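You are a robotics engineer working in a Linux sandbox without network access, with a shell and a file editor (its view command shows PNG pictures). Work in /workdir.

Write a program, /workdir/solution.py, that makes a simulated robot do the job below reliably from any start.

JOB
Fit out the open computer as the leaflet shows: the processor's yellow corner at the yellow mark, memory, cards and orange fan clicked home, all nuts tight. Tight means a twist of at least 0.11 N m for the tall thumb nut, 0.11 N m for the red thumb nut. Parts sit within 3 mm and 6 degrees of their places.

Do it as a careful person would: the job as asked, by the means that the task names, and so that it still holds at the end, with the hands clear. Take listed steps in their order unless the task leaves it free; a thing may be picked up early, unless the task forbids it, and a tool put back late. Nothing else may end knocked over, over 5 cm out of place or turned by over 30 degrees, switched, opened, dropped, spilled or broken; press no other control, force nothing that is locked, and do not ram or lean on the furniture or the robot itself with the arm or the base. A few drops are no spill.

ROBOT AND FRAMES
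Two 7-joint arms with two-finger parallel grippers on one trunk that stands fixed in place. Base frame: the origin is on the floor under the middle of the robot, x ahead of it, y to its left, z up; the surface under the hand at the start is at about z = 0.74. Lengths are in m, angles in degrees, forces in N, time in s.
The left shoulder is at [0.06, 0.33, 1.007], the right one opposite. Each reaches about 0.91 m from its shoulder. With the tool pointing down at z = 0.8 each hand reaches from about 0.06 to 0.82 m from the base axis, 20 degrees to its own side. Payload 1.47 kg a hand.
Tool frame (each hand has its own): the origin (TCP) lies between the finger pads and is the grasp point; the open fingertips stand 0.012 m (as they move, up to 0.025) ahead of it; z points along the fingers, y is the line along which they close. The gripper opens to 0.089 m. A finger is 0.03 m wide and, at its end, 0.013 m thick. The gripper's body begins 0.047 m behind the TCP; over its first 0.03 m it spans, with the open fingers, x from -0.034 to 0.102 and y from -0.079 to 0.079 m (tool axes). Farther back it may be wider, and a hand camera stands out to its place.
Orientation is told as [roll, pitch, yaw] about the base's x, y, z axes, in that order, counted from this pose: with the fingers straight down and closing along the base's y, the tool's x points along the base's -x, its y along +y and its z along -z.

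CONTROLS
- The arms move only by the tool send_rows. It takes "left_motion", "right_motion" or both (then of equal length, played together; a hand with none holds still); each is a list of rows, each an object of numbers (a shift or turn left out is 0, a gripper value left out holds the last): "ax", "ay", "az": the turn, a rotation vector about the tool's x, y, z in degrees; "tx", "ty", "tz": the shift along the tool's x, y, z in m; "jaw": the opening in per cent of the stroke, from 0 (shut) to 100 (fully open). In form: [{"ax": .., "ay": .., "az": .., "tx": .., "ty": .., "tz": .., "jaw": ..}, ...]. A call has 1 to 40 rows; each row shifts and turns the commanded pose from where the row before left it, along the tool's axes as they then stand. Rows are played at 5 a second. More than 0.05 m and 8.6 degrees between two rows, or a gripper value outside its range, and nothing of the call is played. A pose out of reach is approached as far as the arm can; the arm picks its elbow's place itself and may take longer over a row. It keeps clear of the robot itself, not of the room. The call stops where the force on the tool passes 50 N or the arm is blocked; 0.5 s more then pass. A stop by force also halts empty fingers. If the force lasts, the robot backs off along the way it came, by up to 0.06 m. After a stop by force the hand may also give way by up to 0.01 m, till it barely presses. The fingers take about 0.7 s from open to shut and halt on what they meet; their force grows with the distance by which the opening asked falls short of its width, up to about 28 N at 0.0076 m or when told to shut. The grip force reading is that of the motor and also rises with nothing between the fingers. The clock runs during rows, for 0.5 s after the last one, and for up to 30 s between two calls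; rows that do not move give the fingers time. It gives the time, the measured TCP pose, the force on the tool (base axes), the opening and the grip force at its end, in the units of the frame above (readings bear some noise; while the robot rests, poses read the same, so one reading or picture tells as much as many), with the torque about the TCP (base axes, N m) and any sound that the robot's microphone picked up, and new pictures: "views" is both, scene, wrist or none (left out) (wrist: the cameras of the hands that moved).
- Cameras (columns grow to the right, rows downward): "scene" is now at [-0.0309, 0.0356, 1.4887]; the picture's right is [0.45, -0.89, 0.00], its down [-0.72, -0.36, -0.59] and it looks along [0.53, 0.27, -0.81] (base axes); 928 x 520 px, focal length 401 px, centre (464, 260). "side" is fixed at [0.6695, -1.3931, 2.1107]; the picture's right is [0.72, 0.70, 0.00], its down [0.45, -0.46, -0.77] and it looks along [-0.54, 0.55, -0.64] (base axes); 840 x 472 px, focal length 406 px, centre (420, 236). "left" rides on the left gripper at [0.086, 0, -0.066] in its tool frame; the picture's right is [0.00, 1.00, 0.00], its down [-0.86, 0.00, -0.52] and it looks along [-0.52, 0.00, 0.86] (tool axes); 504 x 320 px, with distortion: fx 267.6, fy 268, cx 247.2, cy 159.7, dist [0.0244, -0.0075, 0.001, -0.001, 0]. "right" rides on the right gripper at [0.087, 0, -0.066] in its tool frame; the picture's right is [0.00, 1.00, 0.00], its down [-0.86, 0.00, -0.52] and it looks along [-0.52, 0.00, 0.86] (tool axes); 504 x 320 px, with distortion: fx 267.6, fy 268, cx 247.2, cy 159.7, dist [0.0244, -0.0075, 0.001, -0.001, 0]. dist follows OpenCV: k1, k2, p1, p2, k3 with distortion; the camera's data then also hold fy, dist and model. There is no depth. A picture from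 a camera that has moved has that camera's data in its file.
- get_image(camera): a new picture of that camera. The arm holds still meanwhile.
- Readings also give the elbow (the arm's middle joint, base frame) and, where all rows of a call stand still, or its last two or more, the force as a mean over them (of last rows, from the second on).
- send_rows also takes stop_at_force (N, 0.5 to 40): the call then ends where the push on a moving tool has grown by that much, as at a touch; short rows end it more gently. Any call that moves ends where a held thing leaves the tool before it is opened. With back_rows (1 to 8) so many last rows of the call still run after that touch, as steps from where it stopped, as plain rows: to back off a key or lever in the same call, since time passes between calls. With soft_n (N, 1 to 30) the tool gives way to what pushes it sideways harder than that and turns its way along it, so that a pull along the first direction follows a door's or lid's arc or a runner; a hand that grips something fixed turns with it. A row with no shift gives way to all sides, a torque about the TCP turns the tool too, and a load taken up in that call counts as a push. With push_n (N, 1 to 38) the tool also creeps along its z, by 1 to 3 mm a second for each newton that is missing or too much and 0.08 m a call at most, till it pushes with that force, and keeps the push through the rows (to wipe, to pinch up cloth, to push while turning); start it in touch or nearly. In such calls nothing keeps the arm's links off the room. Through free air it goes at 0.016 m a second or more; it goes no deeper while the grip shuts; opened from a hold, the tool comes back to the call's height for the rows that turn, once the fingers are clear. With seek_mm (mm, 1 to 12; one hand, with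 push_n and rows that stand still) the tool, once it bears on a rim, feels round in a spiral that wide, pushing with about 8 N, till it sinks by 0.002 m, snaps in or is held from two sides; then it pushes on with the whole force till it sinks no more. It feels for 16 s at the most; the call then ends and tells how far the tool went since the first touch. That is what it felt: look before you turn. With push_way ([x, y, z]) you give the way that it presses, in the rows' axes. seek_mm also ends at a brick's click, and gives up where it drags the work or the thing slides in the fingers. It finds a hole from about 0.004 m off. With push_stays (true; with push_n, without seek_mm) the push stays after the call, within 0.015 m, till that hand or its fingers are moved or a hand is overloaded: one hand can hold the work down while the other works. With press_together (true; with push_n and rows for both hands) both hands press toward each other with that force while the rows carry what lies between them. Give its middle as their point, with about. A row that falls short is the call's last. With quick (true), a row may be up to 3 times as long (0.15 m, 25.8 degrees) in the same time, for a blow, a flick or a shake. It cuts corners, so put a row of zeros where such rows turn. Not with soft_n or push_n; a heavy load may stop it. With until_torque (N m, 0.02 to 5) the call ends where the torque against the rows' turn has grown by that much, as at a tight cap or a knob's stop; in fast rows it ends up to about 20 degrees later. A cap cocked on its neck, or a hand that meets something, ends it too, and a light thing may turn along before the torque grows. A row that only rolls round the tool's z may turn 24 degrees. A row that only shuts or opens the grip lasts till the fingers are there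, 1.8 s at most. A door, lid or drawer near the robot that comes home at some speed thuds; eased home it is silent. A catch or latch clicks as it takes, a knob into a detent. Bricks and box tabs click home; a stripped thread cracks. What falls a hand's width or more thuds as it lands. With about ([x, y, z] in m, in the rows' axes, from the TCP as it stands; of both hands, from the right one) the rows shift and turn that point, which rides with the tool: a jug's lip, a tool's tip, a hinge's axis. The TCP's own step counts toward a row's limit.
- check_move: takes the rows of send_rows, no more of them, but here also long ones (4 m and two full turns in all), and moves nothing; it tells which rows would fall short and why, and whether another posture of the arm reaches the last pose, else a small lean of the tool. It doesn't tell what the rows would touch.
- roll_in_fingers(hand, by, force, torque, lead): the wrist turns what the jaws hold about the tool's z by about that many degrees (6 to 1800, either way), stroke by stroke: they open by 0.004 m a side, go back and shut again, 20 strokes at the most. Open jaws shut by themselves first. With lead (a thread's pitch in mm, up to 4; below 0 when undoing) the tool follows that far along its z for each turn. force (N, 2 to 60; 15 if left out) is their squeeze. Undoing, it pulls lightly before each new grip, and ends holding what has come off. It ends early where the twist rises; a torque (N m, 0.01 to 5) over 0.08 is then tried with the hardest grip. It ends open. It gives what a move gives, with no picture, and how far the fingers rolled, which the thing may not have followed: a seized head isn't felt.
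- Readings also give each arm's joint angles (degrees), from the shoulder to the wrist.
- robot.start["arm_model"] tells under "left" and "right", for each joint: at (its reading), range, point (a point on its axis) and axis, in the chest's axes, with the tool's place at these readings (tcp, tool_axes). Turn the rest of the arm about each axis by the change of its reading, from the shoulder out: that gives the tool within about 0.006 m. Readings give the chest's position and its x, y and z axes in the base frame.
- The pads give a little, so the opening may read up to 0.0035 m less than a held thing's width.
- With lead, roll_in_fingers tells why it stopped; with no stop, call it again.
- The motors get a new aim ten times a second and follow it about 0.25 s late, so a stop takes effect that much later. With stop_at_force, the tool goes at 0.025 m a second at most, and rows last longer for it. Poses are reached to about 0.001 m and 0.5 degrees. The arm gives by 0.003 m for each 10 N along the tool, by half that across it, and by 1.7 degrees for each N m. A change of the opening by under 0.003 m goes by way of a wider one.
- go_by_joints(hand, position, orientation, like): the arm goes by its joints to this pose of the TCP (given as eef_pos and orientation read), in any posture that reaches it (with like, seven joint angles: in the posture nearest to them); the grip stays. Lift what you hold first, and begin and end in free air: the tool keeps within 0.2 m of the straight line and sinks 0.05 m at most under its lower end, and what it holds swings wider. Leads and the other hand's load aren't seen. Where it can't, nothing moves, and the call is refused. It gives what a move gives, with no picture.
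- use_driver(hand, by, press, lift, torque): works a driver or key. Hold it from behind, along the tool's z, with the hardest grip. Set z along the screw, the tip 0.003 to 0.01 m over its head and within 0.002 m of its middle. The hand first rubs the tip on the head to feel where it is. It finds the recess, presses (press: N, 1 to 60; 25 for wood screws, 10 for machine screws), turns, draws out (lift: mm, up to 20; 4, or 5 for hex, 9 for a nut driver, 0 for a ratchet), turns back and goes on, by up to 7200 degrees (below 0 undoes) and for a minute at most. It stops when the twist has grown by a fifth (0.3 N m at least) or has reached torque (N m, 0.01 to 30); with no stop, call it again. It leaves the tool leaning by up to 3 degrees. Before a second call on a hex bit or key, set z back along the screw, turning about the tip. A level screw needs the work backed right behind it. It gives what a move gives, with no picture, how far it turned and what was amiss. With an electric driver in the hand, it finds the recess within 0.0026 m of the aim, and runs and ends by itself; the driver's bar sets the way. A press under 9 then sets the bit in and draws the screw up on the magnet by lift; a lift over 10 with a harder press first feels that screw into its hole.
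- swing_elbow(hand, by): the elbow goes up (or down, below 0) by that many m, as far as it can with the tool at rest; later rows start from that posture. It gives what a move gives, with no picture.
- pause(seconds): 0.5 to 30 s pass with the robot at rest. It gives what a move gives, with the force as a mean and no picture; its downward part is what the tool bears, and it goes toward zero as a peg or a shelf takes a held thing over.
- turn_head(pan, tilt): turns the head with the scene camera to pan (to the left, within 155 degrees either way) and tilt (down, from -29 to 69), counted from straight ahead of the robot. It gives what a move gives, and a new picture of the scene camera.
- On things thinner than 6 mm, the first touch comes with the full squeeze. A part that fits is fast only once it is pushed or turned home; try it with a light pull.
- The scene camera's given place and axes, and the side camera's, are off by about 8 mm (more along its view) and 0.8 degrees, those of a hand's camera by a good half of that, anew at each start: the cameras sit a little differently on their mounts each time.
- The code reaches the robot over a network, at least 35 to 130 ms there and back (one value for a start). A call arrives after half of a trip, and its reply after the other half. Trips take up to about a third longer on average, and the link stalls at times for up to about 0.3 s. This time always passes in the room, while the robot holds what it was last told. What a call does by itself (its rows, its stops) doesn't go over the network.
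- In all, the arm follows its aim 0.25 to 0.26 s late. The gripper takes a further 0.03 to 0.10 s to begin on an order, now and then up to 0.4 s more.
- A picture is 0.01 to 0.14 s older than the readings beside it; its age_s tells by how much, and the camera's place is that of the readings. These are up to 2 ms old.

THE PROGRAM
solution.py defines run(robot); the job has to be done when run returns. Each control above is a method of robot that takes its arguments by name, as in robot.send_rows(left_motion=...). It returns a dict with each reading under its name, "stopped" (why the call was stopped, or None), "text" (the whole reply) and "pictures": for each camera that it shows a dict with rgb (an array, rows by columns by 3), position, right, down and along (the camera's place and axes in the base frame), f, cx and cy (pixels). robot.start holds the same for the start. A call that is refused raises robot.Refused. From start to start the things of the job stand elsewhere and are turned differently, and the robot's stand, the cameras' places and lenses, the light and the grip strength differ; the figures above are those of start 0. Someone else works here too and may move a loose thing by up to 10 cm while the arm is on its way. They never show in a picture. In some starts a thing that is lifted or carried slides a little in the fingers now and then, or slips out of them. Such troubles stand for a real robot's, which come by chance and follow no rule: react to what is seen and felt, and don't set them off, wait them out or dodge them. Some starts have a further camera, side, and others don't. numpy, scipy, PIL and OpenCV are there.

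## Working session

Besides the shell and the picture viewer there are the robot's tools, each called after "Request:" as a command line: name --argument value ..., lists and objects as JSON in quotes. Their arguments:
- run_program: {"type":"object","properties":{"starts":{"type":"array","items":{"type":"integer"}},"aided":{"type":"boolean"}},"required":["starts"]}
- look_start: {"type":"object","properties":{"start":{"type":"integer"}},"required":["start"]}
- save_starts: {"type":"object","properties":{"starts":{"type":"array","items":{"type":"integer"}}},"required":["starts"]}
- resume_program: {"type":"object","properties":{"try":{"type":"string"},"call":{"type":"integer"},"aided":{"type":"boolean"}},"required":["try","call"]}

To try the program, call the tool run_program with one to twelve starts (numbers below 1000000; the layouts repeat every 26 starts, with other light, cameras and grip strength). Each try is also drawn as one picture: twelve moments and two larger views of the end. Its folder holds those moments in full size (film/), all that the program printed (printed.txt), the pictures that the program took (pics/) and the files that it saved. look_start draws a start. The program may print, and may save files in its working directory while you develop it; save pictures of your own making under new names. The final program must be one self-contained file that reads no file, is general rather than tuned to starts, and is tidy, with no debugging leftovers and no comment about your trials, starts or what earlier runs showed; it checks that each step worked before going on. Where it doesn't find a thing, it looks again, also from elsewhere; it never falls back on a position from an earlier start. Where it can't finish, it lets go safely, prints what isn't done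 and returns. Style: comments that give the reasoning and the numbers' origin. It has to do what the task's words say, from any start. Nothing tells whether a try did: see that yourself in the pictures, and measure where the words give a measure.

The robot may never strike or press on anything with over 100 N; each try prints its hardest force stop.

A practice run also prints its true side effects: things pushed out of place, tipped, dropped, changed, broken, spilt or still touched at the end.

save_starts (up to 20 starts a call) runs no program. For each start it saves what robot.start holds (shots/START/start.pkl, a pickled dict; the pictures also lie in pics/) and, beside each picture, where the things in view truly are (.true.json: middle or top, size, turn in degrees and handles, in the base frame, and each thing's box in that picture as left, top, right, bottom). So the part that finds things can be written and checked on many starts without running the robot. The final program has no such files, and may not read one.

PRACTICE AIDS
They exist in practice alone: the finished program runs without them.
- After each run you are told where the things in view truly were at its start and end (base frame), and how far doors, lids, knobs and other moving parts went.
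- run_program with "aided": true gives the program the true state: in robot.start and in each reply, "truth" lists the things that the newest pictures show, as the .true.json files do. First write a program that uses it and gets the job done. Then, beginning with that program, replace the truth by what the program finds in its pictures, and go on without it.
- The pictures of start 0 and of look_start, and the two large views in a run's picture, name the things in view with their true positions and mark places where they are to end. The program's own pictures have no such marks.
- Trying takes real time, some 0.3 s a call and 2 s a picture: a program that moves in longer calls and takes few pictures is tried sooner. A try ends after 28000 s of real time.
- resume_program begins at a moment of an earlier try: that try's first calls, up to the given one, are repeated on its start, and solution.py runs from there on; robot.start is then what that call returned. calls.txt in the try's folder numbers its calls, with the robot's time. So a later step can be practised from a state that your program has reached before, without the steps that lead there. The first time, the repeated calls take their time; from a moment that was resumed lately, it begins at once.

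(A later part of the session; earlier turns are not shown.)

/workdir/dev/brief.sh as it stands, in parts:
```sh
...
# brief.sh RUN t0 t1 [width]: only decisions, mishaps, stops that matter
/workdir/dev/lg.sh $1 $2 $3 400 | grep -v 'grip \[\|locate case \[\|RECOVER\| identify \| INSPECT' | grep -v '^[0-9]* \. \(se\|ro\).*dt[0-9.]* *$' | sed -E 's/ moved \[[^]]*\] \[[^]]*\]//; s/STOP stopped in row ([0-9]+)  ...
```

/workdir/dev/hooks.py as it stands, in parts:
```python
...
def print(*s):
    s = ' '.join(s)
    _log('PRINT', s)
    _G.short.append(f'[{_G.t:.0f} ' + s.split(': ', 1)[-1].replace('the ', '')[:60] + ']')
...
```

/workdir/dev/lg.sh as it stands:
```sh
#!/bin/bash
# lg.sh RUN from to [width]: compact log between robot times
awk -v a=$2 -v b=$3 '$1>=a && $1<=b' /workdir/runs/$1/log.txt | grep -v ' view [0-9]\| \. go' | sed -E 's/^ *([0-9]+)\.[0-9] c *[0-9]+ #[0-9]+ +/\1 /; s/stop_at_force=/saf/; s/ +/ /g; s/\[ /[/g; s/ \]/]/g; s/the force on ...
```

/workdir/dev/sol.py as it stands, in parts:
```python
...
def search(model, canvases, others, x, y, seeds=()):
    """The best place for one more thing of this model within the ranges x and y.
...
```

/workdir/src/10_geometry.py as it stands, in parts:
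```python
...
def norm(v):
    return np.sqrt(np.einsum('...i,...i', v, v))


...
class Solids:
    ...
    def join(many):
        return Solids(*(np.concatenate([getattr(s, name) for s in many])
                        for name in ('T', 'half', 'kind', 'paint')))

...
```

```bash
cd /workdir && for a in "355 1000" "357 1030" "358 1120" "362 1130" "352 890" "360 1000"; do set -- $a; echo "== $1"; awk '/===== memory/{c++} c>=1 && /===== network/{exit} c>=1' runs/022_start$1/log.txt | grep -a "grip \[\|soft_n=2\|seek_mm\|locate memory stick held\|=====\|locate_seated\|PRESS" | sed -E 's/^ *([0-9]+)\.[0-9] c *[0-9]+ #[0-9]+ +/\1 /; s/ +/ /g; s/\[ /[/g; s/ \]/]/g; s/\. se . [0-9]+ \[0. 0. 0.\]//; s/locate memory stick held.*err/held err/; s/the left tool went since the first touch://; s/dt[0-9.]*//; s/locate_seated.*err/seated err/' | awk '/held err/{h=$0; next} /soft_n/{print $0, "|", h; next} {print}' | head -7 | cut -c1-190; done
```

```text
== 355
902 ===== memory stick
902 grip [1. 0. 0. 0. 0. -1. 0. 0. 27.1] 6.2
937  soft_n=2 push_n=15 -> [579.6 285.3 803.9] [0.1 -5. 178.6] F [-2.4 0.3 12.9] w6.4  heard: snap | 930 held err [0.7 0.2 -6.9] yaw -91/-91 tilt 0/6 BAD
944 seated err [-0.6 0.3 0.] yaw -91/-91 tilt 0/0
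944 ===== memory stick
944 grip [-1. 0. 0. 0. 0. -1. 0. 0. 21.1] 6.2
981  soft_n=2 push_n=15 -> [577.8 262.6 790.8] [0. -2.6 178.9] F [-5.7 2.3 15.3] w6.3  heard: snap | 974 held err [-1.8 0.8 -3.4] yaw 89/89 tilt 0/3 BAD
== 357
998 ===== memory stick
998 grip [1. 0. 0. 0. 0. -1. 0. 0. 27.1] 6.2
1034  soft_n=2 push_n=15 -> [428.9 238.3 800.7] [-0.7 -7.8 179.2] F [0. 1.4 11.1] w6.3   | 1027 held err [-1.5 -0.3 -14.4] yaw -91/-91 tilt 1/10 BAD
1051  seek_mm=4 push_n=15 -> [429.4 239.6 800.1] [2.6 -7.1 178.7] F [6.5 -1.9 8.] w6.3   [-0.0001, 0.0026, 0.0002]
1072  soft_n=2 push_n=15 -> [429.6 238.3 799.9] [-0.8 -9.7 179.3] F [-3. -0.9 13.5] w6.3  heard: snap | 1064 held err [-1.7 0.3 -9.9] yaw -90/-90 tilt 1/5 BAD
1079 seated err [-0.5 0.1 1.] yaw -91/-91 tilt 0/0
1079 ===== memory stick
== 358
1095 ===== memory stick
1095 grip [1. 0. 0. 0. 0. -1. 0. 0. 27.1] 6.2
1131  soft_n=2 push_n=15 -> [475.6 257.9 799.8] [-0.9 -7. 177.8] F [-0.9 -0.3 13.3] w6.4   | 1124 held err [-0.6 0.1 -5.4] yaw -93/88 tilt 8/0 BAD
1148  seek_mm=4 push_n=15 -> [475.8 258.3 799.9] [-0.5 -7.2 177.9] F [2.4 -0.3 1.8] w6.4   [0.0001, 0.0004, 0.0001]
1166  soft_n=2 push_n=15 -> [475.3 257. 802.2] [-1.1 -7.3 177.8] F [-3. 0.6 15.3] w6.4   | 1159 held err [-0.6 0.5 -4.] yaw -92/88 tilt 0/2 BAD
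1183  seek_mm=4 push_n=15 -> [475.1 255.9 801.3] [-1.1 -7.4 178.2] F [2.4 -0.4 2.5] w6.4   [-0.0004, -0.0007, 0.0005]
1201  soft_n=2 push_n=15 -> [474.3 257.2 799.8] [-1.1 -7.4 178.1] F [-1. -0.2 14.6] w6.4   | 1194 held err [-1.5 0.6 -3.3] yaw -92/88 tilt 0/2 BAD
== 362
1094 ===== memory stick
1094 grip [1. 0. 0. 0. 0. -1. 0. 0. 27.1] 6.2
1131  soft_n=2 push_n=15 -> [416.2 331.5 800.7] [0. -5.6 180.] F [-0.8 0.4 13.] w6.3  heard: snap | 1124 held err [-1.7 0.1 -2.1] yaw -90/90 tilt 0/6
1137 seated err [0.2 -0.6 -1.] yaw -90/90 tilt 1/0
1137 ===== memory stick
1137 grip [1. 0. 0. 0. 0. -1. 0. 0. 21.1] 6.2
1172  soft_n=2 push_n=15 -> [415.4 307.2 791.9] [0.1 -4.6 180.] F [-2.4 -0.7 14.5] w6.4   | 1166 held err [-2.1 -0.9 -10.9] yaw -90/90 tilt 0/5 BAD
== 352
859 ===== memory stick
859 grip [1. 0. 0. 0. 0. -1. 0. 0. 27.1] 6.2
897  soft_n=2 push_n=15 -> [489.6 292. 800.] [-1.4 -1.1 -179.7] F [-1.8 1.4 14.8] w6.6   | 890 held err [-2.1 -1.3 -5.3] yaw -90/90 tilt 4/6 BAD
913  seek_mm=4 push_n=15 -> [488.1 290.9 800.1] [-1.6 -1.9 -180.] F [-5.9 3.9 5.5] w6.6   [-0.0015, -0.0005, 0.0003]
932  soft_n=2 push_n=15 -> [489.3 291.6 799.6] [-2.3 -1.4 -179.9] F [-0.3 0.5 13.3] w6.6   | 926 held err [-3.4 -0.6 -7.3] yaw -90/90 tilt 0/1 BAD
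949  seek_mm=4 push_n=15 -> [498.4 291.8 797.3] [0.2 -0.8 -178.4] F [-0.1 2.1 9.2] w6.9   [0.0084, 0.0015, -0.0016]
968  soft_n=2 push_n=15 -> [490.3 292.5 799.3] [-0.8 -3.5 -179.7] F [-0.8 -0.3 14.8] w6.4   | 961 held err [-3.2 -0.3 -10.4] yaw -89/90 tilt 1/0 BAD
== 360
967 ===== memory stick
967 grip [-1. 0. 0. 0. 0. -1. 0. 0. 27.1] 6.2
1003  soft_n=2 push_n=15 -> [435.7 242. 801.2] [-0.1 -5.7 179.7] F [-0.1 0.1 13.5] w6.3   | 997 held err [-0.4 -0.2 -1.4] yaw 90/90 tilt 0/7
1020  seek_mm=4 push_n=15 -> [428. 239.8 800.5] [-0.8 -5.2 -178.] F [-1.7 -15.4 9.2] w6.5   [-0.008, -0.0012, 0.0]
1038  soft_n=2 push_n=15 -> [435.5 240.9 801.] [-0.6 -5.9 179.8] F [-2. 0.4 15.2] w6.4   | 1031 held err [0.5 -0.7 -2.4] yaw 90/90 tilt 0/4
1044  seek_mm=4 push_n=15 -> [428.4 239.8 800.3] [-1.4 -6.2 179.7] F [-0.9 -0.1 0.7] w6.4  STOP  [-0.0061, -0.001, -0.0001] | stopped in row 3 (left hand): it sank and bears again, or is hel
1062  soft_n=2 push_n=15 -> [433.7 240.9 800.5] [-0.8 -6.1 -179.8] F [-1.2 -0.1 13.5] w6.4   | 1055 held err [-1. -0.5 -3.6] yaw 90/90 tilt 0/3 BAD
```

```bash
cd /workdir && dev/lg.sh 022_start341 170 330 200 | grep -v "grip \[\|locate case" | sed -E 's/ moved \[[^]]*\] \[[^]]*\]//' | head -60
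```

```text
170 locate processor [33] met 83 78 77 83 of 286 err [-0.1 0.1 -0.4] yaw -41/-42 tilt 2/0
174 . se r 8 [0.7 -1. 77.1] saf4 -> [675.8 -150.8 809.3] [-0.3 -1.8 -131.3] F [-0.8 -0.3 -0.6] w53.7 dt4.3 
174 locate processor [33, 34] met 63 74 76 73 of 320 err [-0.2 -0. 0.2] yaw -41/-42 tilt 0/0
176 . se r 1 [-2.3 -0.5 -0.6] saf4 -> [674.8 -150.4 811.] [-0.1 -0.2 -131.4] F [-0.6 -0.2 -0.3] w53.7 dt1.5 
181 . se r 21 [0. 0. 52.] saf4 -> [675.2 -151.5 762.3] [0. -0.1 -131.4] F [0.1 -0.2 1.] w53.7 dt5.1 STOP stopped in row 21 (right hand): touch
183 . se r 7 [0. 0. 0.] [0.0] push_n=3 -> [675.2 -151.2 766.3] [0.2 0.2 -131.4] F [0.4 0.4 3.7] w32.8 dt2.2 
188 . se r 13 [0.4 0.4 -124.1] saf16 -> [674.4 -151.5 888.6] [0. 0. -131.4] F [-0.1 0.2 -0.4] w32.8 dt5.5 
188 locate processor held [35] met 39 39 50 44 5 42 31 52 46 of 49 err [0.1 -0.9 1.5] yaw -41/-41 tilt 4/0
188 V4
196 locate processor held [36] met 60 of 48 err [-1.7 -0.4 0.4] yaw 0/0 tilt 0/4
201 . se r 12 [6.8 0. 110.] saf4 -> [364.5 -59.8 779.] [-0.2 -3.5 -90.] F [0.2 -0.4 0.4] w32.8 dt5.3 
203 . se r 13 [1.1 0. 19.] saf4 -> [364.2 -58.9 767.6] [-0.1 -3.5 -90.] F [-0.1 0.8 0.6] w32.8 dt2.5 STOP stopped in row 10 (right hand): touch
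204 . se r 1 [0. 0. 0.] [48.8] -> [364.1 -58.9 767.5] [-0.2 -3.5 -90.] F [0.5 0. -0.5] w48.7 dt1.0 
207 . se r 9 [0. 0. -45.] saf8 -> [365. -57.2 810.8] [-0.1 -3.5 -90.] F [0.3 0.3 -0.3] w48.7 dt2.4 
210 . se r 8 [-0. 0. -75.4] saf16 -> [365.4 -52.8 888.1] [-0.1 -3.4 -89.9] F [1.5 -0.7 0.6] w49.0 dt3.6 
210 INSPECT processor
225 measure processor [37, 38, 39] met 81 76 74 75 81 76 78 80 81 of 182 err [0.5 -0.6 0.2] yaw 0/0 tilt 0/0
225 inspected processor True err [0.5 -0.6 0.2] yaw 0/0 tilt 0/0
225 PROC:L0
228 . se l 1 [0. 0. 0.] [54.0] -> [362.3 -62.3 885.7] [0.3 -0.1 -89.8] F [1.1 0. -0.2] w54.2 dt2.7 
234 locate processor [40] met 91 85 85 81 of 233 err [0.6 -0.4 0.2] yaw 0/0 tilt 0/0
238 . se l 8 [-0.1 0.2 75.4] saf4 -> [364.5 -61.9 811.8] [-0.2 0. -0.1] F [-0.2 0.1 -0.1] w54.2 dt4.3 
238 locate processor [40, 41] met 71 80 80 80 of 300 err [0.5 -0.2 0.2] yaw 0/0 tilt 0/0
244 . se l 21 [0.1 0.1 52.1] saf4 -> [364.3 -62.9 762.9] [-0.1 0. -0.1] F [0.5 0.4 -0.2] w54.2 dt5.7 STOP stopped in row 21 (left hand): touch
246 . se l 7 [0. 0. 0.] [0.0] push_n=3 -> [366.2 -61.1 765.9] [-0.1 -0.1 -0.1] F [-0.4 -0.9 4.5] w32.9 dt2.4 
252 . se l 13 [-0.2 -0.2 -124.1] saf16 -> [365.3 -64.7 888.4] [0. 0. -0.1] F [0.3 -0.5 -1.1] w32.9 dt5.6 
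252 locate processor held [42] met 29 29 31 31 4 43 40 37 31 of 40 err [-4.2 -1.7 3.7] yaw -0/0 tilt 3/0 BAD
252 I3
257 locate processor held [43] met 27 27 49 31 9 12 39 54 27 of 36 err [-0.4 5.2 6.4] yaw -88/-88 tilt 3/3 BAD
263 . se l 10 [7. -0.4 96.5] saf4 -> [484.7 325.9 793.1] [-0.1 -5.9 -87.9] F [-0.3 0.3 -1.5] w32.9 dt5.7 
263 locate processor held [44] met 50 50 50 22 16 19 26 50 48 of 45 err [-0.5 5.3 4.7] yaw -88/-88 tilt 0/6 BAD
265 . se l 1 [1.2 0.3 5.9] saf4 -> [485.7 327.1 786.5] [-0.1 -5.9 -87.9] F [-0.8 0.2 -0.6] w32.9 dt1.9 
267 . se l 10 [1.2 -0. 11.4] saf4 -> [485.4 325.2 782.8] [-0.1 -5.9 -87.9] F [-1. -0.5 -0.4] w32.9 dt1.6 STOP stopped in row 5 (left hand): touch
269 . se l 8 [0. 0. 0.] soft_n=2 push_n=3 -> [485.5 325.2 782.8] [0. -5.8 -87.8] F [-1.4 0.1 2.9] w32.9 dt2.2 
270 . se l 1 [0. 0. 0.] [48.9] -> [485.5 326.4 781.2] [0. -5.8 -87.8] F [-0.7 -0.1 0.] w48.9 dt1.0 
272 . se l 9 [-0. -0. -45.] saf8 -> [486.3 331.3 826.] [-0.1 -5.8 -87.9] F [-1.3 0.6 -0.3] w48.9 dt2.4 
275 . se l 7 [-0. 0. -61.] saf16 -> [486.1 335.9 887.9] [-0.1 -5.8 -87.9] F [0.2 -0.2 -0.1] w48.9 dt3.2 
275 locate_seated processor [45, 46] met 56 42 55 71 of 111 err [0.5 0.1 -0.5] yaw -88/-88 tilt 3/5
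275 is_home False [5.2 0.4 1.5] 3.3685919347712487
283 locate_seated processor [47, 48, 49] met 62 31 51 73 of 119 err [0.5 -0.2 -0.9] yaw -88/-88 tilt 4/5
283 is_home False [5.6 0.7 1.1] 4.040188026076867
283 PRESS
286 . se l 1 [0. 0. 0.] [0.0] -> [470.1 292.6 896.7] [-0.1 -14.9 60.1] F [0.2 0.7 -1.] w0.0 dt2.6 
294 . se l 10 [0. 0. 94.5] saf4 -> [486.7 324.4 792.3] [-0.2 0.1 -120.2] F [-0.1 -0.7 -1.3] w0.0 dt4.4 
296 . se l 11 [0. 0. 16.] saf4 -> [486.7 324.8 787.] [-0.1 0.1 -120.2] F [-0.3 -0.6 0.9] w0.0 dt2.2 STOP stopped in row 8 (left hand): touch
302 . se l 24 [4.4 -1.6 0.] push_n=3 -> [486.5 329.6 783.] [-0.3 0.1 -120.1] F [-2.6 -0.5 4.2] w0.0 dt5.4 
307 . se l 11 [0. -0. -105.3] saf16 -> [486.6 329.8 889.2] [0. 0.1 -120.2] F [-0.5 -0.9 -0.3] w0.0 dt4.8 
315 locate_seated processor [50, 51, 52] met 59 61 59 67 of 167 err [0.2 -0.4 0.2] yaw -88/-88 tilt 3/0
315 is_home False [0.6 0.5 0.2] 3.004549894039668
315 PRESS
318 . se l 1 [0. 0. 0.] [0.0] -> [504.4 294.3 896.4] [0.1 -15. 120.] F [-0.8 0.5 0.6] w0.0 dt2.5 
325 . se l 10 [0. 0. 95.5] saf4 -> [486.3 328.4 794.4] [-0.1 -0.2 -120.] F [0.1 1. 0.6] w0.0 dt4.4 
327 . se l 11 [0. 0. 16.] saf4 -> [485.9 327.2 784.6] [-0.1 -0.2 -119.9] F [-0.2 0. 0.4] w0.0 dt2.3 STOP stopped in row 8 (left hand): touch
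```

```bash
cd /workdir && cat > dev/held.py <<'E'
import re,glob,sys,numpy as np,collections
vec=lambda s:np.array(s.split(),float)
S=collections.defaultdict(list)
for f in sorted(glob.glob(f'/workdir/runs/{sys.argv[1]}*/log.txt')):
    cum=None
    for l in open(f,errors='ignore'):
        if ' grip [' in l: cum=np.zeros(6)
        m=re.search(r'^ *([\d.]+).*locate (.*) held .*met ([\d ]+) of (\d+) moved \[(.*?)\] \[(.*?)\] err \[(.*?)\] yaw (\S+)/(\S+) tilt (\d+)/(\d+)',l)
        if m and cum is not None:
            cum=cum+np.r_[vec(m[5]),vec(m[6])]; e=vec(m[7]); met=int(m[3].split()[0])
            S[m[2]].append((f.split('start')[1][:3],float(m[1]),np.linalg.norm(cum[:3]),np.linalg.norm(cum[3:]),np.linalg.norm(e),abs(int(m[10])-int(m[11])),met,int(m[4]),cum.copy(),e))
for k,v in S.items():
    a=np.array([x[2:8] for x in v],float); moved=(a[:,0]>2)|(a[:,1]>2.5); bad=(a[:,2]>3)|(a[:,3]>3)
    print(f'{k:15} n {len(a)} pts {np.median(a[:,5]):.0f} met {np.median(a[:,4]):.0f} | unmoved ok {np.sum(~moved&~bad)} unmoved bad {np.sum(~moved&bad)} moved ok {np.sum(moved&~bad)} moved bad {np.sum(moved&bad)}')
    if len(sys.argv)>2:
        for tag,w in (('UB',~moved&bad),('MO',moved&~bad)):
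            seen=set(); o=[]
            for i in np.flatnonzero(w):
                if v[i][0] not in seen: seen.add(v[i][0]); o.append(f'{v[i][0]}@{v[i][1]:.0f} '+(f'e{v[i][9].round().astype(int)} t{v[i][5]}' if tag=='UB' else f'm{v[i][8].round().astype(int)}'))
            if o: print('    ',tag,re.sub(' +',' ',' ; '.join(o))[:330])
E
python dev/held.py 022 1
```

```text
processor       n 66 pts 48 met 49 | unmoved ok 23 unmoved bad 4 moved ok 10 moved bad 29
     UB 346@390 e[ 2 -1 -1] t4 ; 361@330 e[ 1 -3 0] t1
     MO 340@191 m[-2 0 -2 0 2 0] ; 346@272 m[-1 0 2 0 0 0] ; 357@218 m[-1 0 6 0 15 0]
heat sink       n 27 pts 82 met 60 | unmoved ok 25 unmoved bad 0 moved ok 1 moved bad 1
     MO 358@313 m[ 2 0 0 0 -1 0]
tall thumb nut  n 69 pts 23 met 59 | unmoved ok 37 unmoved bad 1 moved ok 15 moved bad 16
     UB 340@309 e[-2 -1 -3] t1
     MO 340@360 m[-1 0 0 0 3 0] ; 341@822 m[-3 0 4 0 2 0] ; 352@359 m[0 0 0 0 3 0] ; 355@432 m[0 0 0 0 3 0] ; 356@469 m[-2 0 2 0 3 0] ; 357@610 m[-2 0 0 0 3 0] ; 362@387 m[-5 0 2 0 -8 0]
orange fan      n 23 pts 86 met 38 | unmoved ok 4 unmoved bad 1 moved ok 8 moved bad 10
     UB 357@982 e[ 0 3 -2] t2
     MO 340@864 m[-3 0 3 0 -1 0] ; 352@838 m[ 2 0 -2 0 2 0] ; 357@978 m[ 0 0 0 0 -3 0] ; 358@1084 m[2 0 2 0 3 0] ; 360@946 m[-3 0 2 0 -2 0] ; 362@1077 m[ 1 0 -1 0 -6 0]
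memory stick    n 103 pts 20 met 62 | unmoved ok 29 unmoved bad 3 moved ok 8 moved bad 63
     UB 352@1103 e[ 0 -7 -2] t2
     MO 352@1153 m[-2 0 0 0 4 0] ; 358@1225 m[0 0 0 0 8 0] ; 360@1051 m[-1 0 2 0 7 0]
network card    n 18 pts 46 met 54 | unmoved ok 10 unmoved bad 1 moved ok 5 moved bad 2
     UB 352@1315 e[ 2 0 -5] t0
     MO 356@891 m[ 0 0 -3 0 0 0] ; 358@1384 m[ 2 0 -5 0 0 0]
graphics card   n 76 pts 40 met 61 | unmoved ok 24 unmoved bad 2 moved ok 10 moved bad 40
     UB 356@957 e[-2 1 2] t1
     MO 352@1502 m[-2 0 3 0 -1 0] ; 356@990 m[-2 0 1 0 3 1] ; 359@856 m[-1 0 2 0 0 0]
case fan        n 67 pts 56 met 49 | unmoved ok 18 unmoved bad 6 moved ok 18 moved bad 25
     UB 340@1303 e[ 0 0 -4] t0 ; 346@912 e[ 0 2 -2] t1 ; 359@1024 e[ 0 1 -2] t83
     MO 341@2438 m[-2 0 1 0 3 0] ; 355@1456 m[-3 0 1 0 1 0] ; 357@1383 m[-2 0 2 0 -1 0] ; 358@1510 m[-1 0 3 0 4 0] ; 359@1272 m[1 0 4 0 1 0] ; 360@1401 m[-2 0 3 0 0 0] ; 362@1403 m[-2 0 1 0 -1 0]
disk drive      n 92 pts 38 met 70 | unmoved ok 71 unmoved bad 5 moved ok 3 moved bad 13
     UB 346@949 e[ 1 -1 3] t0 ; 358@1687 e[0 1 4] t0 ; 359@1612 e[0 0 4] t1 ; 361@1132 e[2 3 1] t0
     MO 341@2566 m[-2 0 3 0 0 0]
clamp bar       n 38 pts 50 met 82 | unmoved ok 36 unmoved bad 0 moved ok 2 moved bad 0
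     MO 357@1584 m[0 0 3 0 0 0]
power supply    n 36 pts 36 met 52 | unmoved ok 21 unmoved bad 0 moved ok 12 moved bad 3
     MO 340@1873 m[0 0 2 0 0 0] ; 357@2154 m[-3 0 0 0 1 0] ; 358@2448 m[-2 0 2 0 0 0] ; 361@1932 m[-1 0 2 0 0 0] ; 362@2133 m[-1 0 3 0 0 0]
red thumb nut   n 15 pts 16 met 50 | unmoved ok 4 unmoved bad 2 moved ok 5 moved bad 4
     UB 361@1642 e[169 10 36] t0
     MO 358@1898 m[-1 0 2 0 1 0] ; 361@1450 m[0 0 0 0 3 0]
```

```bash
cd /workdir && cat > dev/held2.py <<'E'
import re,glob,sys,numpy as np,collections
from scipy.spatial.transform import Rotation as R
vec=lambda s:np.array(s.split(),float)
S=collections.defaultdict(list); J=[]
for f in sorted(glob.glob(f'/workdir/runs/{sys.argv[1]}*/log.txt')):
    cum=None; ori={}; last=None
    for l in open(f,errors='ignore'):
        if ' grip [' in l: cum=np.zeros(3); prev=None; touched=False
        m=re.search(r'\. (?:se|go|ro) (l|r) .*-> \[(.*?)\] \[(.*?)\] F',l)
        if m:
            ori[m[1]]=R.from_euler('xyz',vec(m[3]),degrees=True).as_matrix()@np.diag([-1,1,-1])
            if cum is not None and prev is not None and ('STOP' in l or 'push_n' in l): touched=True
        m=re.search(r' view \d+ (l|r)',l)
        if m: h=m[1]
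        m=re.search(r'^ *([\d.]+).*locate (.*) held \[\d+\] met ([\d ]+) of (\d+) moved \[(.*?)\] \[(.*?)\] err \[(.*?)\] yaw (\S+)/(\S+) tilt (\d+)/(\d+)',l)
        if m and cum is not None:
            cum=cum+vec(m[5]); d=cum-vec(m[7])@ori[h]
            if prev is None: S[m[2]].append(d)
            elif not touched and np.linalg.norm(d-prev)>2.8: J.append((f.split('start')[1][:3],m[1],m[2][:8],(d-prev).round().astype(int)))
            prev=d; touched=False
for k,v in S.items():
    v=np.array(v); print(f'{k:15} n {len(v)} median',np.median(v,0).round(1),'big',re.sub(' +',' ',' '.join(str(x.round().astype(int)) for x in v if np.linalg.norm(x)>2.8))[:200])
print(re.sub(' +',' ',' ; '.join(' '.join(map(str,j)) for j in J))[:2500])
E
python dev/held2.py 022
```

```text
processor       n 23 median [0.  0.1 0.2] big [-3 0 -2] [1 0 5] [-3 0 0]
heat sink       n 9 median [-0.4 -0.3 -0.5] big 
tall thumb nut  n 23 median [ 0.1 -0.2  0.1] big [-3 0 1]
orange fan      n 7 median [-0.3 -0.2 -0.1] big [ 1 -1 -3]
memory stick    n 21 median [-0.2  0.1 -0.6] big [6 0 4] [-3 -1 -3] [3 1 0]
network card    n 6 median [-0.5 -1.  -0.6] big [-3 2 -4] [ 1 -1 -4]
graphics card   n 13 median [-0.6 -0.6 -0.3] big [-2 -1 3] [-3 1 0]
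case fan        n 24 median [ 0.4 -0.3 -0.2] big [3 0 0] [2 0 3]
disk drive      n 30 median [-0.8 -0.   0.4] big [-1 1 3] [-2 0 2] [1 0 3] [-3 -2 1]
clamp bar       n 12 median [-0.5  0.2 -0.4] big [ 2 1 -1]
power supply    n 12 median [-0.9 -0.   0.5] big 
red thumb nut   n 7 median [-0.2 -0.8 -0.1] big 
340 972.7 memory s [ 2 0 -2] ; 340 1308.9 case fan [ 2 -1 2] ; 340 1357.7 disk dri [ 1 0 -3] ; 341 2243.9 memory s [ 0 -2 -2] ; 352 303.9 heat sin [3 0 0] ; 352 841.9 orange f [1 2 3] ; 352 1122.4 memory s [-3 0 -7] ; 352 1895.2 power su [1 3 1] ; 355 881.1 orange f [0 1 7] ; 355 924.2 memory s [-1 0 8] ; 355 974.6 memory s [0 3 1] ; 355 1304.4 graphics [ 0 -3 1] ; 355 1392.8 case fan [2 1 2] ; 355 1506.9 disk dri [-3 2 -1] ; 356 1065.1 graphics [2 0 2] ; 357 331.1 heat sin [ 0 -3 0] ; 357 426.1 tall thu [ 2 -3 -2] ; 357 1583.6 clamp ba [ 2 -1 4] ; 358 637.6 tall thu [2 0 2] ; 358 1079.9 orange f [0 1 4] ; 358 1692.5 disk dri [0 0 4] ; 358 2453.5 power su [ 0 -1 5] ; 359 702.0 memory s [3 0 1] ; 359 1612.1 disk dri [0 0 6] ; 360 1167.2 memory s [ 2 2 -2] ; 361 1134.8 disk dri [1 3 1] ; 361 1308.9 clamp ba [-3 -2 0] ; 361 1641.7 red thum [-61 162 -9] ; 361 1692.5 red thum [ 34 -89 37] ; 361 1694.8 red thum [ 0 0 -19] ; 362 1119.5 memory s [-1 -1 2] ; 362 1347.2 case fan [0 0 5]
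```

```bash
cd /workdir && cat > dev/ls.sh <<'E'
#!/bin/bash
# ls.sh START t0 t1 [width] [run]: terse log
/workdir/dev/lg.sh ${5:-022}_start$1 $2 $3 400 | grep -av "locate case\|RECOVER\| identify \| INSPECT\| held \[" | sed -E 's/ moved \[[^]]*\] \[[^]]*\]//; s/ dt[0-9.]+//; s/STOP stopped in row ([0-9]+) \((left|right) hand\):?/row\1/; s/the (left|right) tool went since the first touch/went/; s/^([0-9]+) \. se /\1 /; s/ \[0\. 0\. 0\.\]//; s/([0-9])\.[0-9]?([] ])/\1\2/g; s/-0([] ])/0\1/g' | cut -c1-${4:-150}
E
chmod +x dev/ls.sh; dev/ls.sh 340 1440 1545
```

```text
1440 l 1 [0] -> [756 597 833] [0 44 -85] F [0 0 0] w9 
1445 l 12 [78 -6 -78] saf16 -> [749 597 944] [0 44 -85] F [1 0 0] w9 
1445 I45
1460 l 9 [-55 0 57] saf4 -> [665 191 866] [0 45 90] F [-1 0 -2] w9 
1462 l 1 [-3 0 -3] saf4 -> [666 194 866] [0 49 90] F [0 0 -1] w9 
1462 l 1 [-1 0 0] saf4 -> [664 195 866] [0 49 90] F [0 0 0] w9 
1465 l 17 [-24 0 21] saf4 -> [665 196 849] [0 50 90] F [0 0 0] w9 row10 touch
1467 l 8 soft_n=2 push_n=6 -> [666 196 848] [0 50 90] F [0 0 5] w9 
1480 l 3 seek_mm=4 push_n=6 -> [662 202 843] [-2 51 88] F [1 0 0] w9 STOP went: [-0.0038, 0.0059, -0.0063] | stopped in row 3 (left hand): it sank and
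1482 l 6 soft_n=1 push_n=3 -> [662 202 843] [-2 51 88] F [0 0 2] w9 
1483 l 1 [15] -> [662 202 841] [-2 51 88] F [0 0 0] w15 
1485 l 9 [0 0 -45] saf8 -> [662 237 868] [-2 51 88] F [0 0 0] w15 
1487 l 4 [0 0 -34] saf16 -> [659 262 890] [-2 51 88] F [0 0 -1] w15 
1487 locate_seated disk drive [182, 183] met 34 40 54 49 of 46 err [0 -3 -11] yaw 90/90 tilt 1/15 BAD
1487 is_home True [0 0 0] 0.6249563779096913
1487 is_home True [0 0 0] 0.6249563779096913
1487 ===== clamp bar
1487 CLAM:L0
1487 grip [1 0 0 0 0 -1 0 0 22] 18.0
1489 l 1 [34] -> [660 262 890] [-2 51 88] F [0 0 1] w33 
1495 locate clamp bar [184] met 88 88 of 72 err [0 0 0] yaw 6/96 tilt 0/0
1499 l 8 [0 0 75] saf4 -> [434 584 812] [0 0 -84] F [0 0 0] w33 
1499 locate clamp bar [184, 185] met 91 94 of 145 err [0 0 0] yaw 6/96 tilt 0/0
1504 l 21 [0 0 52] saf4 -> [433 587 764] [0 0 -84] F [0 0 0] w33 row21 touch
1505 l 1 [0] -> [435 584 765] [0 0 -84] F [0 0 1] w17 
1510 l 13 [0 0 -125] saf16 -> [433 586 889] [0 0 -84] F [0 0 0] w17 
1510 I0
1515 l 2 [0 0 19] saf4 -> [641 211 870] [0 0 -179] F [0 0 -1] w17 
1517 l 1 [0 0 6] saf4 -> [640 211 864] [0 0 -179] F [0 0 0] w17 
1520 l 15 [0 0 23] saf4 -> [641 211 850] [0 0 -179] F [0 0 1] w17 row12 touch
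1522 l 8 soft_n=2 push_n=6 -> [641 211 850] [0 0 -179] F [0 1 4] w17 
1539 l 3 seek_mm=4 push_n=6 -> [639 212 850] [0 2 179] F [13 0 3] w17 went: [-0.0019, -0.0002, -0.0008]
1539 PRINT clamp bar: the clamp bar did not go in
1541 l 5 [1 0 -41] saf16 -> [633 210 886] [0 0 179] F [0 0 0] w17 
1541 I0
1544 l 2 [0 0 19] saf4 -> [640 213 870] [0 0 -179] F [0 0 -1] w17 
```

```bash
cd /workdir; wc -l src/*; ls dev; ls tries | tail -30
```

```text
    22 src/00_head.py
   182 src/10_geometry.py
   193 src/20_models.py
    89 src/25_colours.py
    95 src/30_views.py
   117 src/35_fit.py
   249 src/40_search.py
   194 src/50_arms.py
    91 src/55_parts.py
   123 src/60_bench.py
   236 src/62_eyes.py
   179 src/70_plan.py
   404 src/80_work.py
  2174 total
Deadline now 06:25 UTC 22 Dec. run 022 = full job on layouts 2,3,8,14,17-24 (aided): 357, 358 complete
__pycache__
arm0.pkl
ba.py
base0.py
brief.sh
build.sh
exp.py
fake.py
gap.py
held.py
held2.py
hooks.py
kin0.py
lay.py
lg.sh
ls.sh
mk.sh
mode_full.py
mode_steps.py
mode_survey.py
mos.py
off.py
ortho.py
pal.py
palfit.py
rec.py
rp.py
sharp.py
show.py
sol.py
sub.py
t1.py
t2.py
t3.py
tomo.py
world.pyls: cannot access 'tries': No such file or directory
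```

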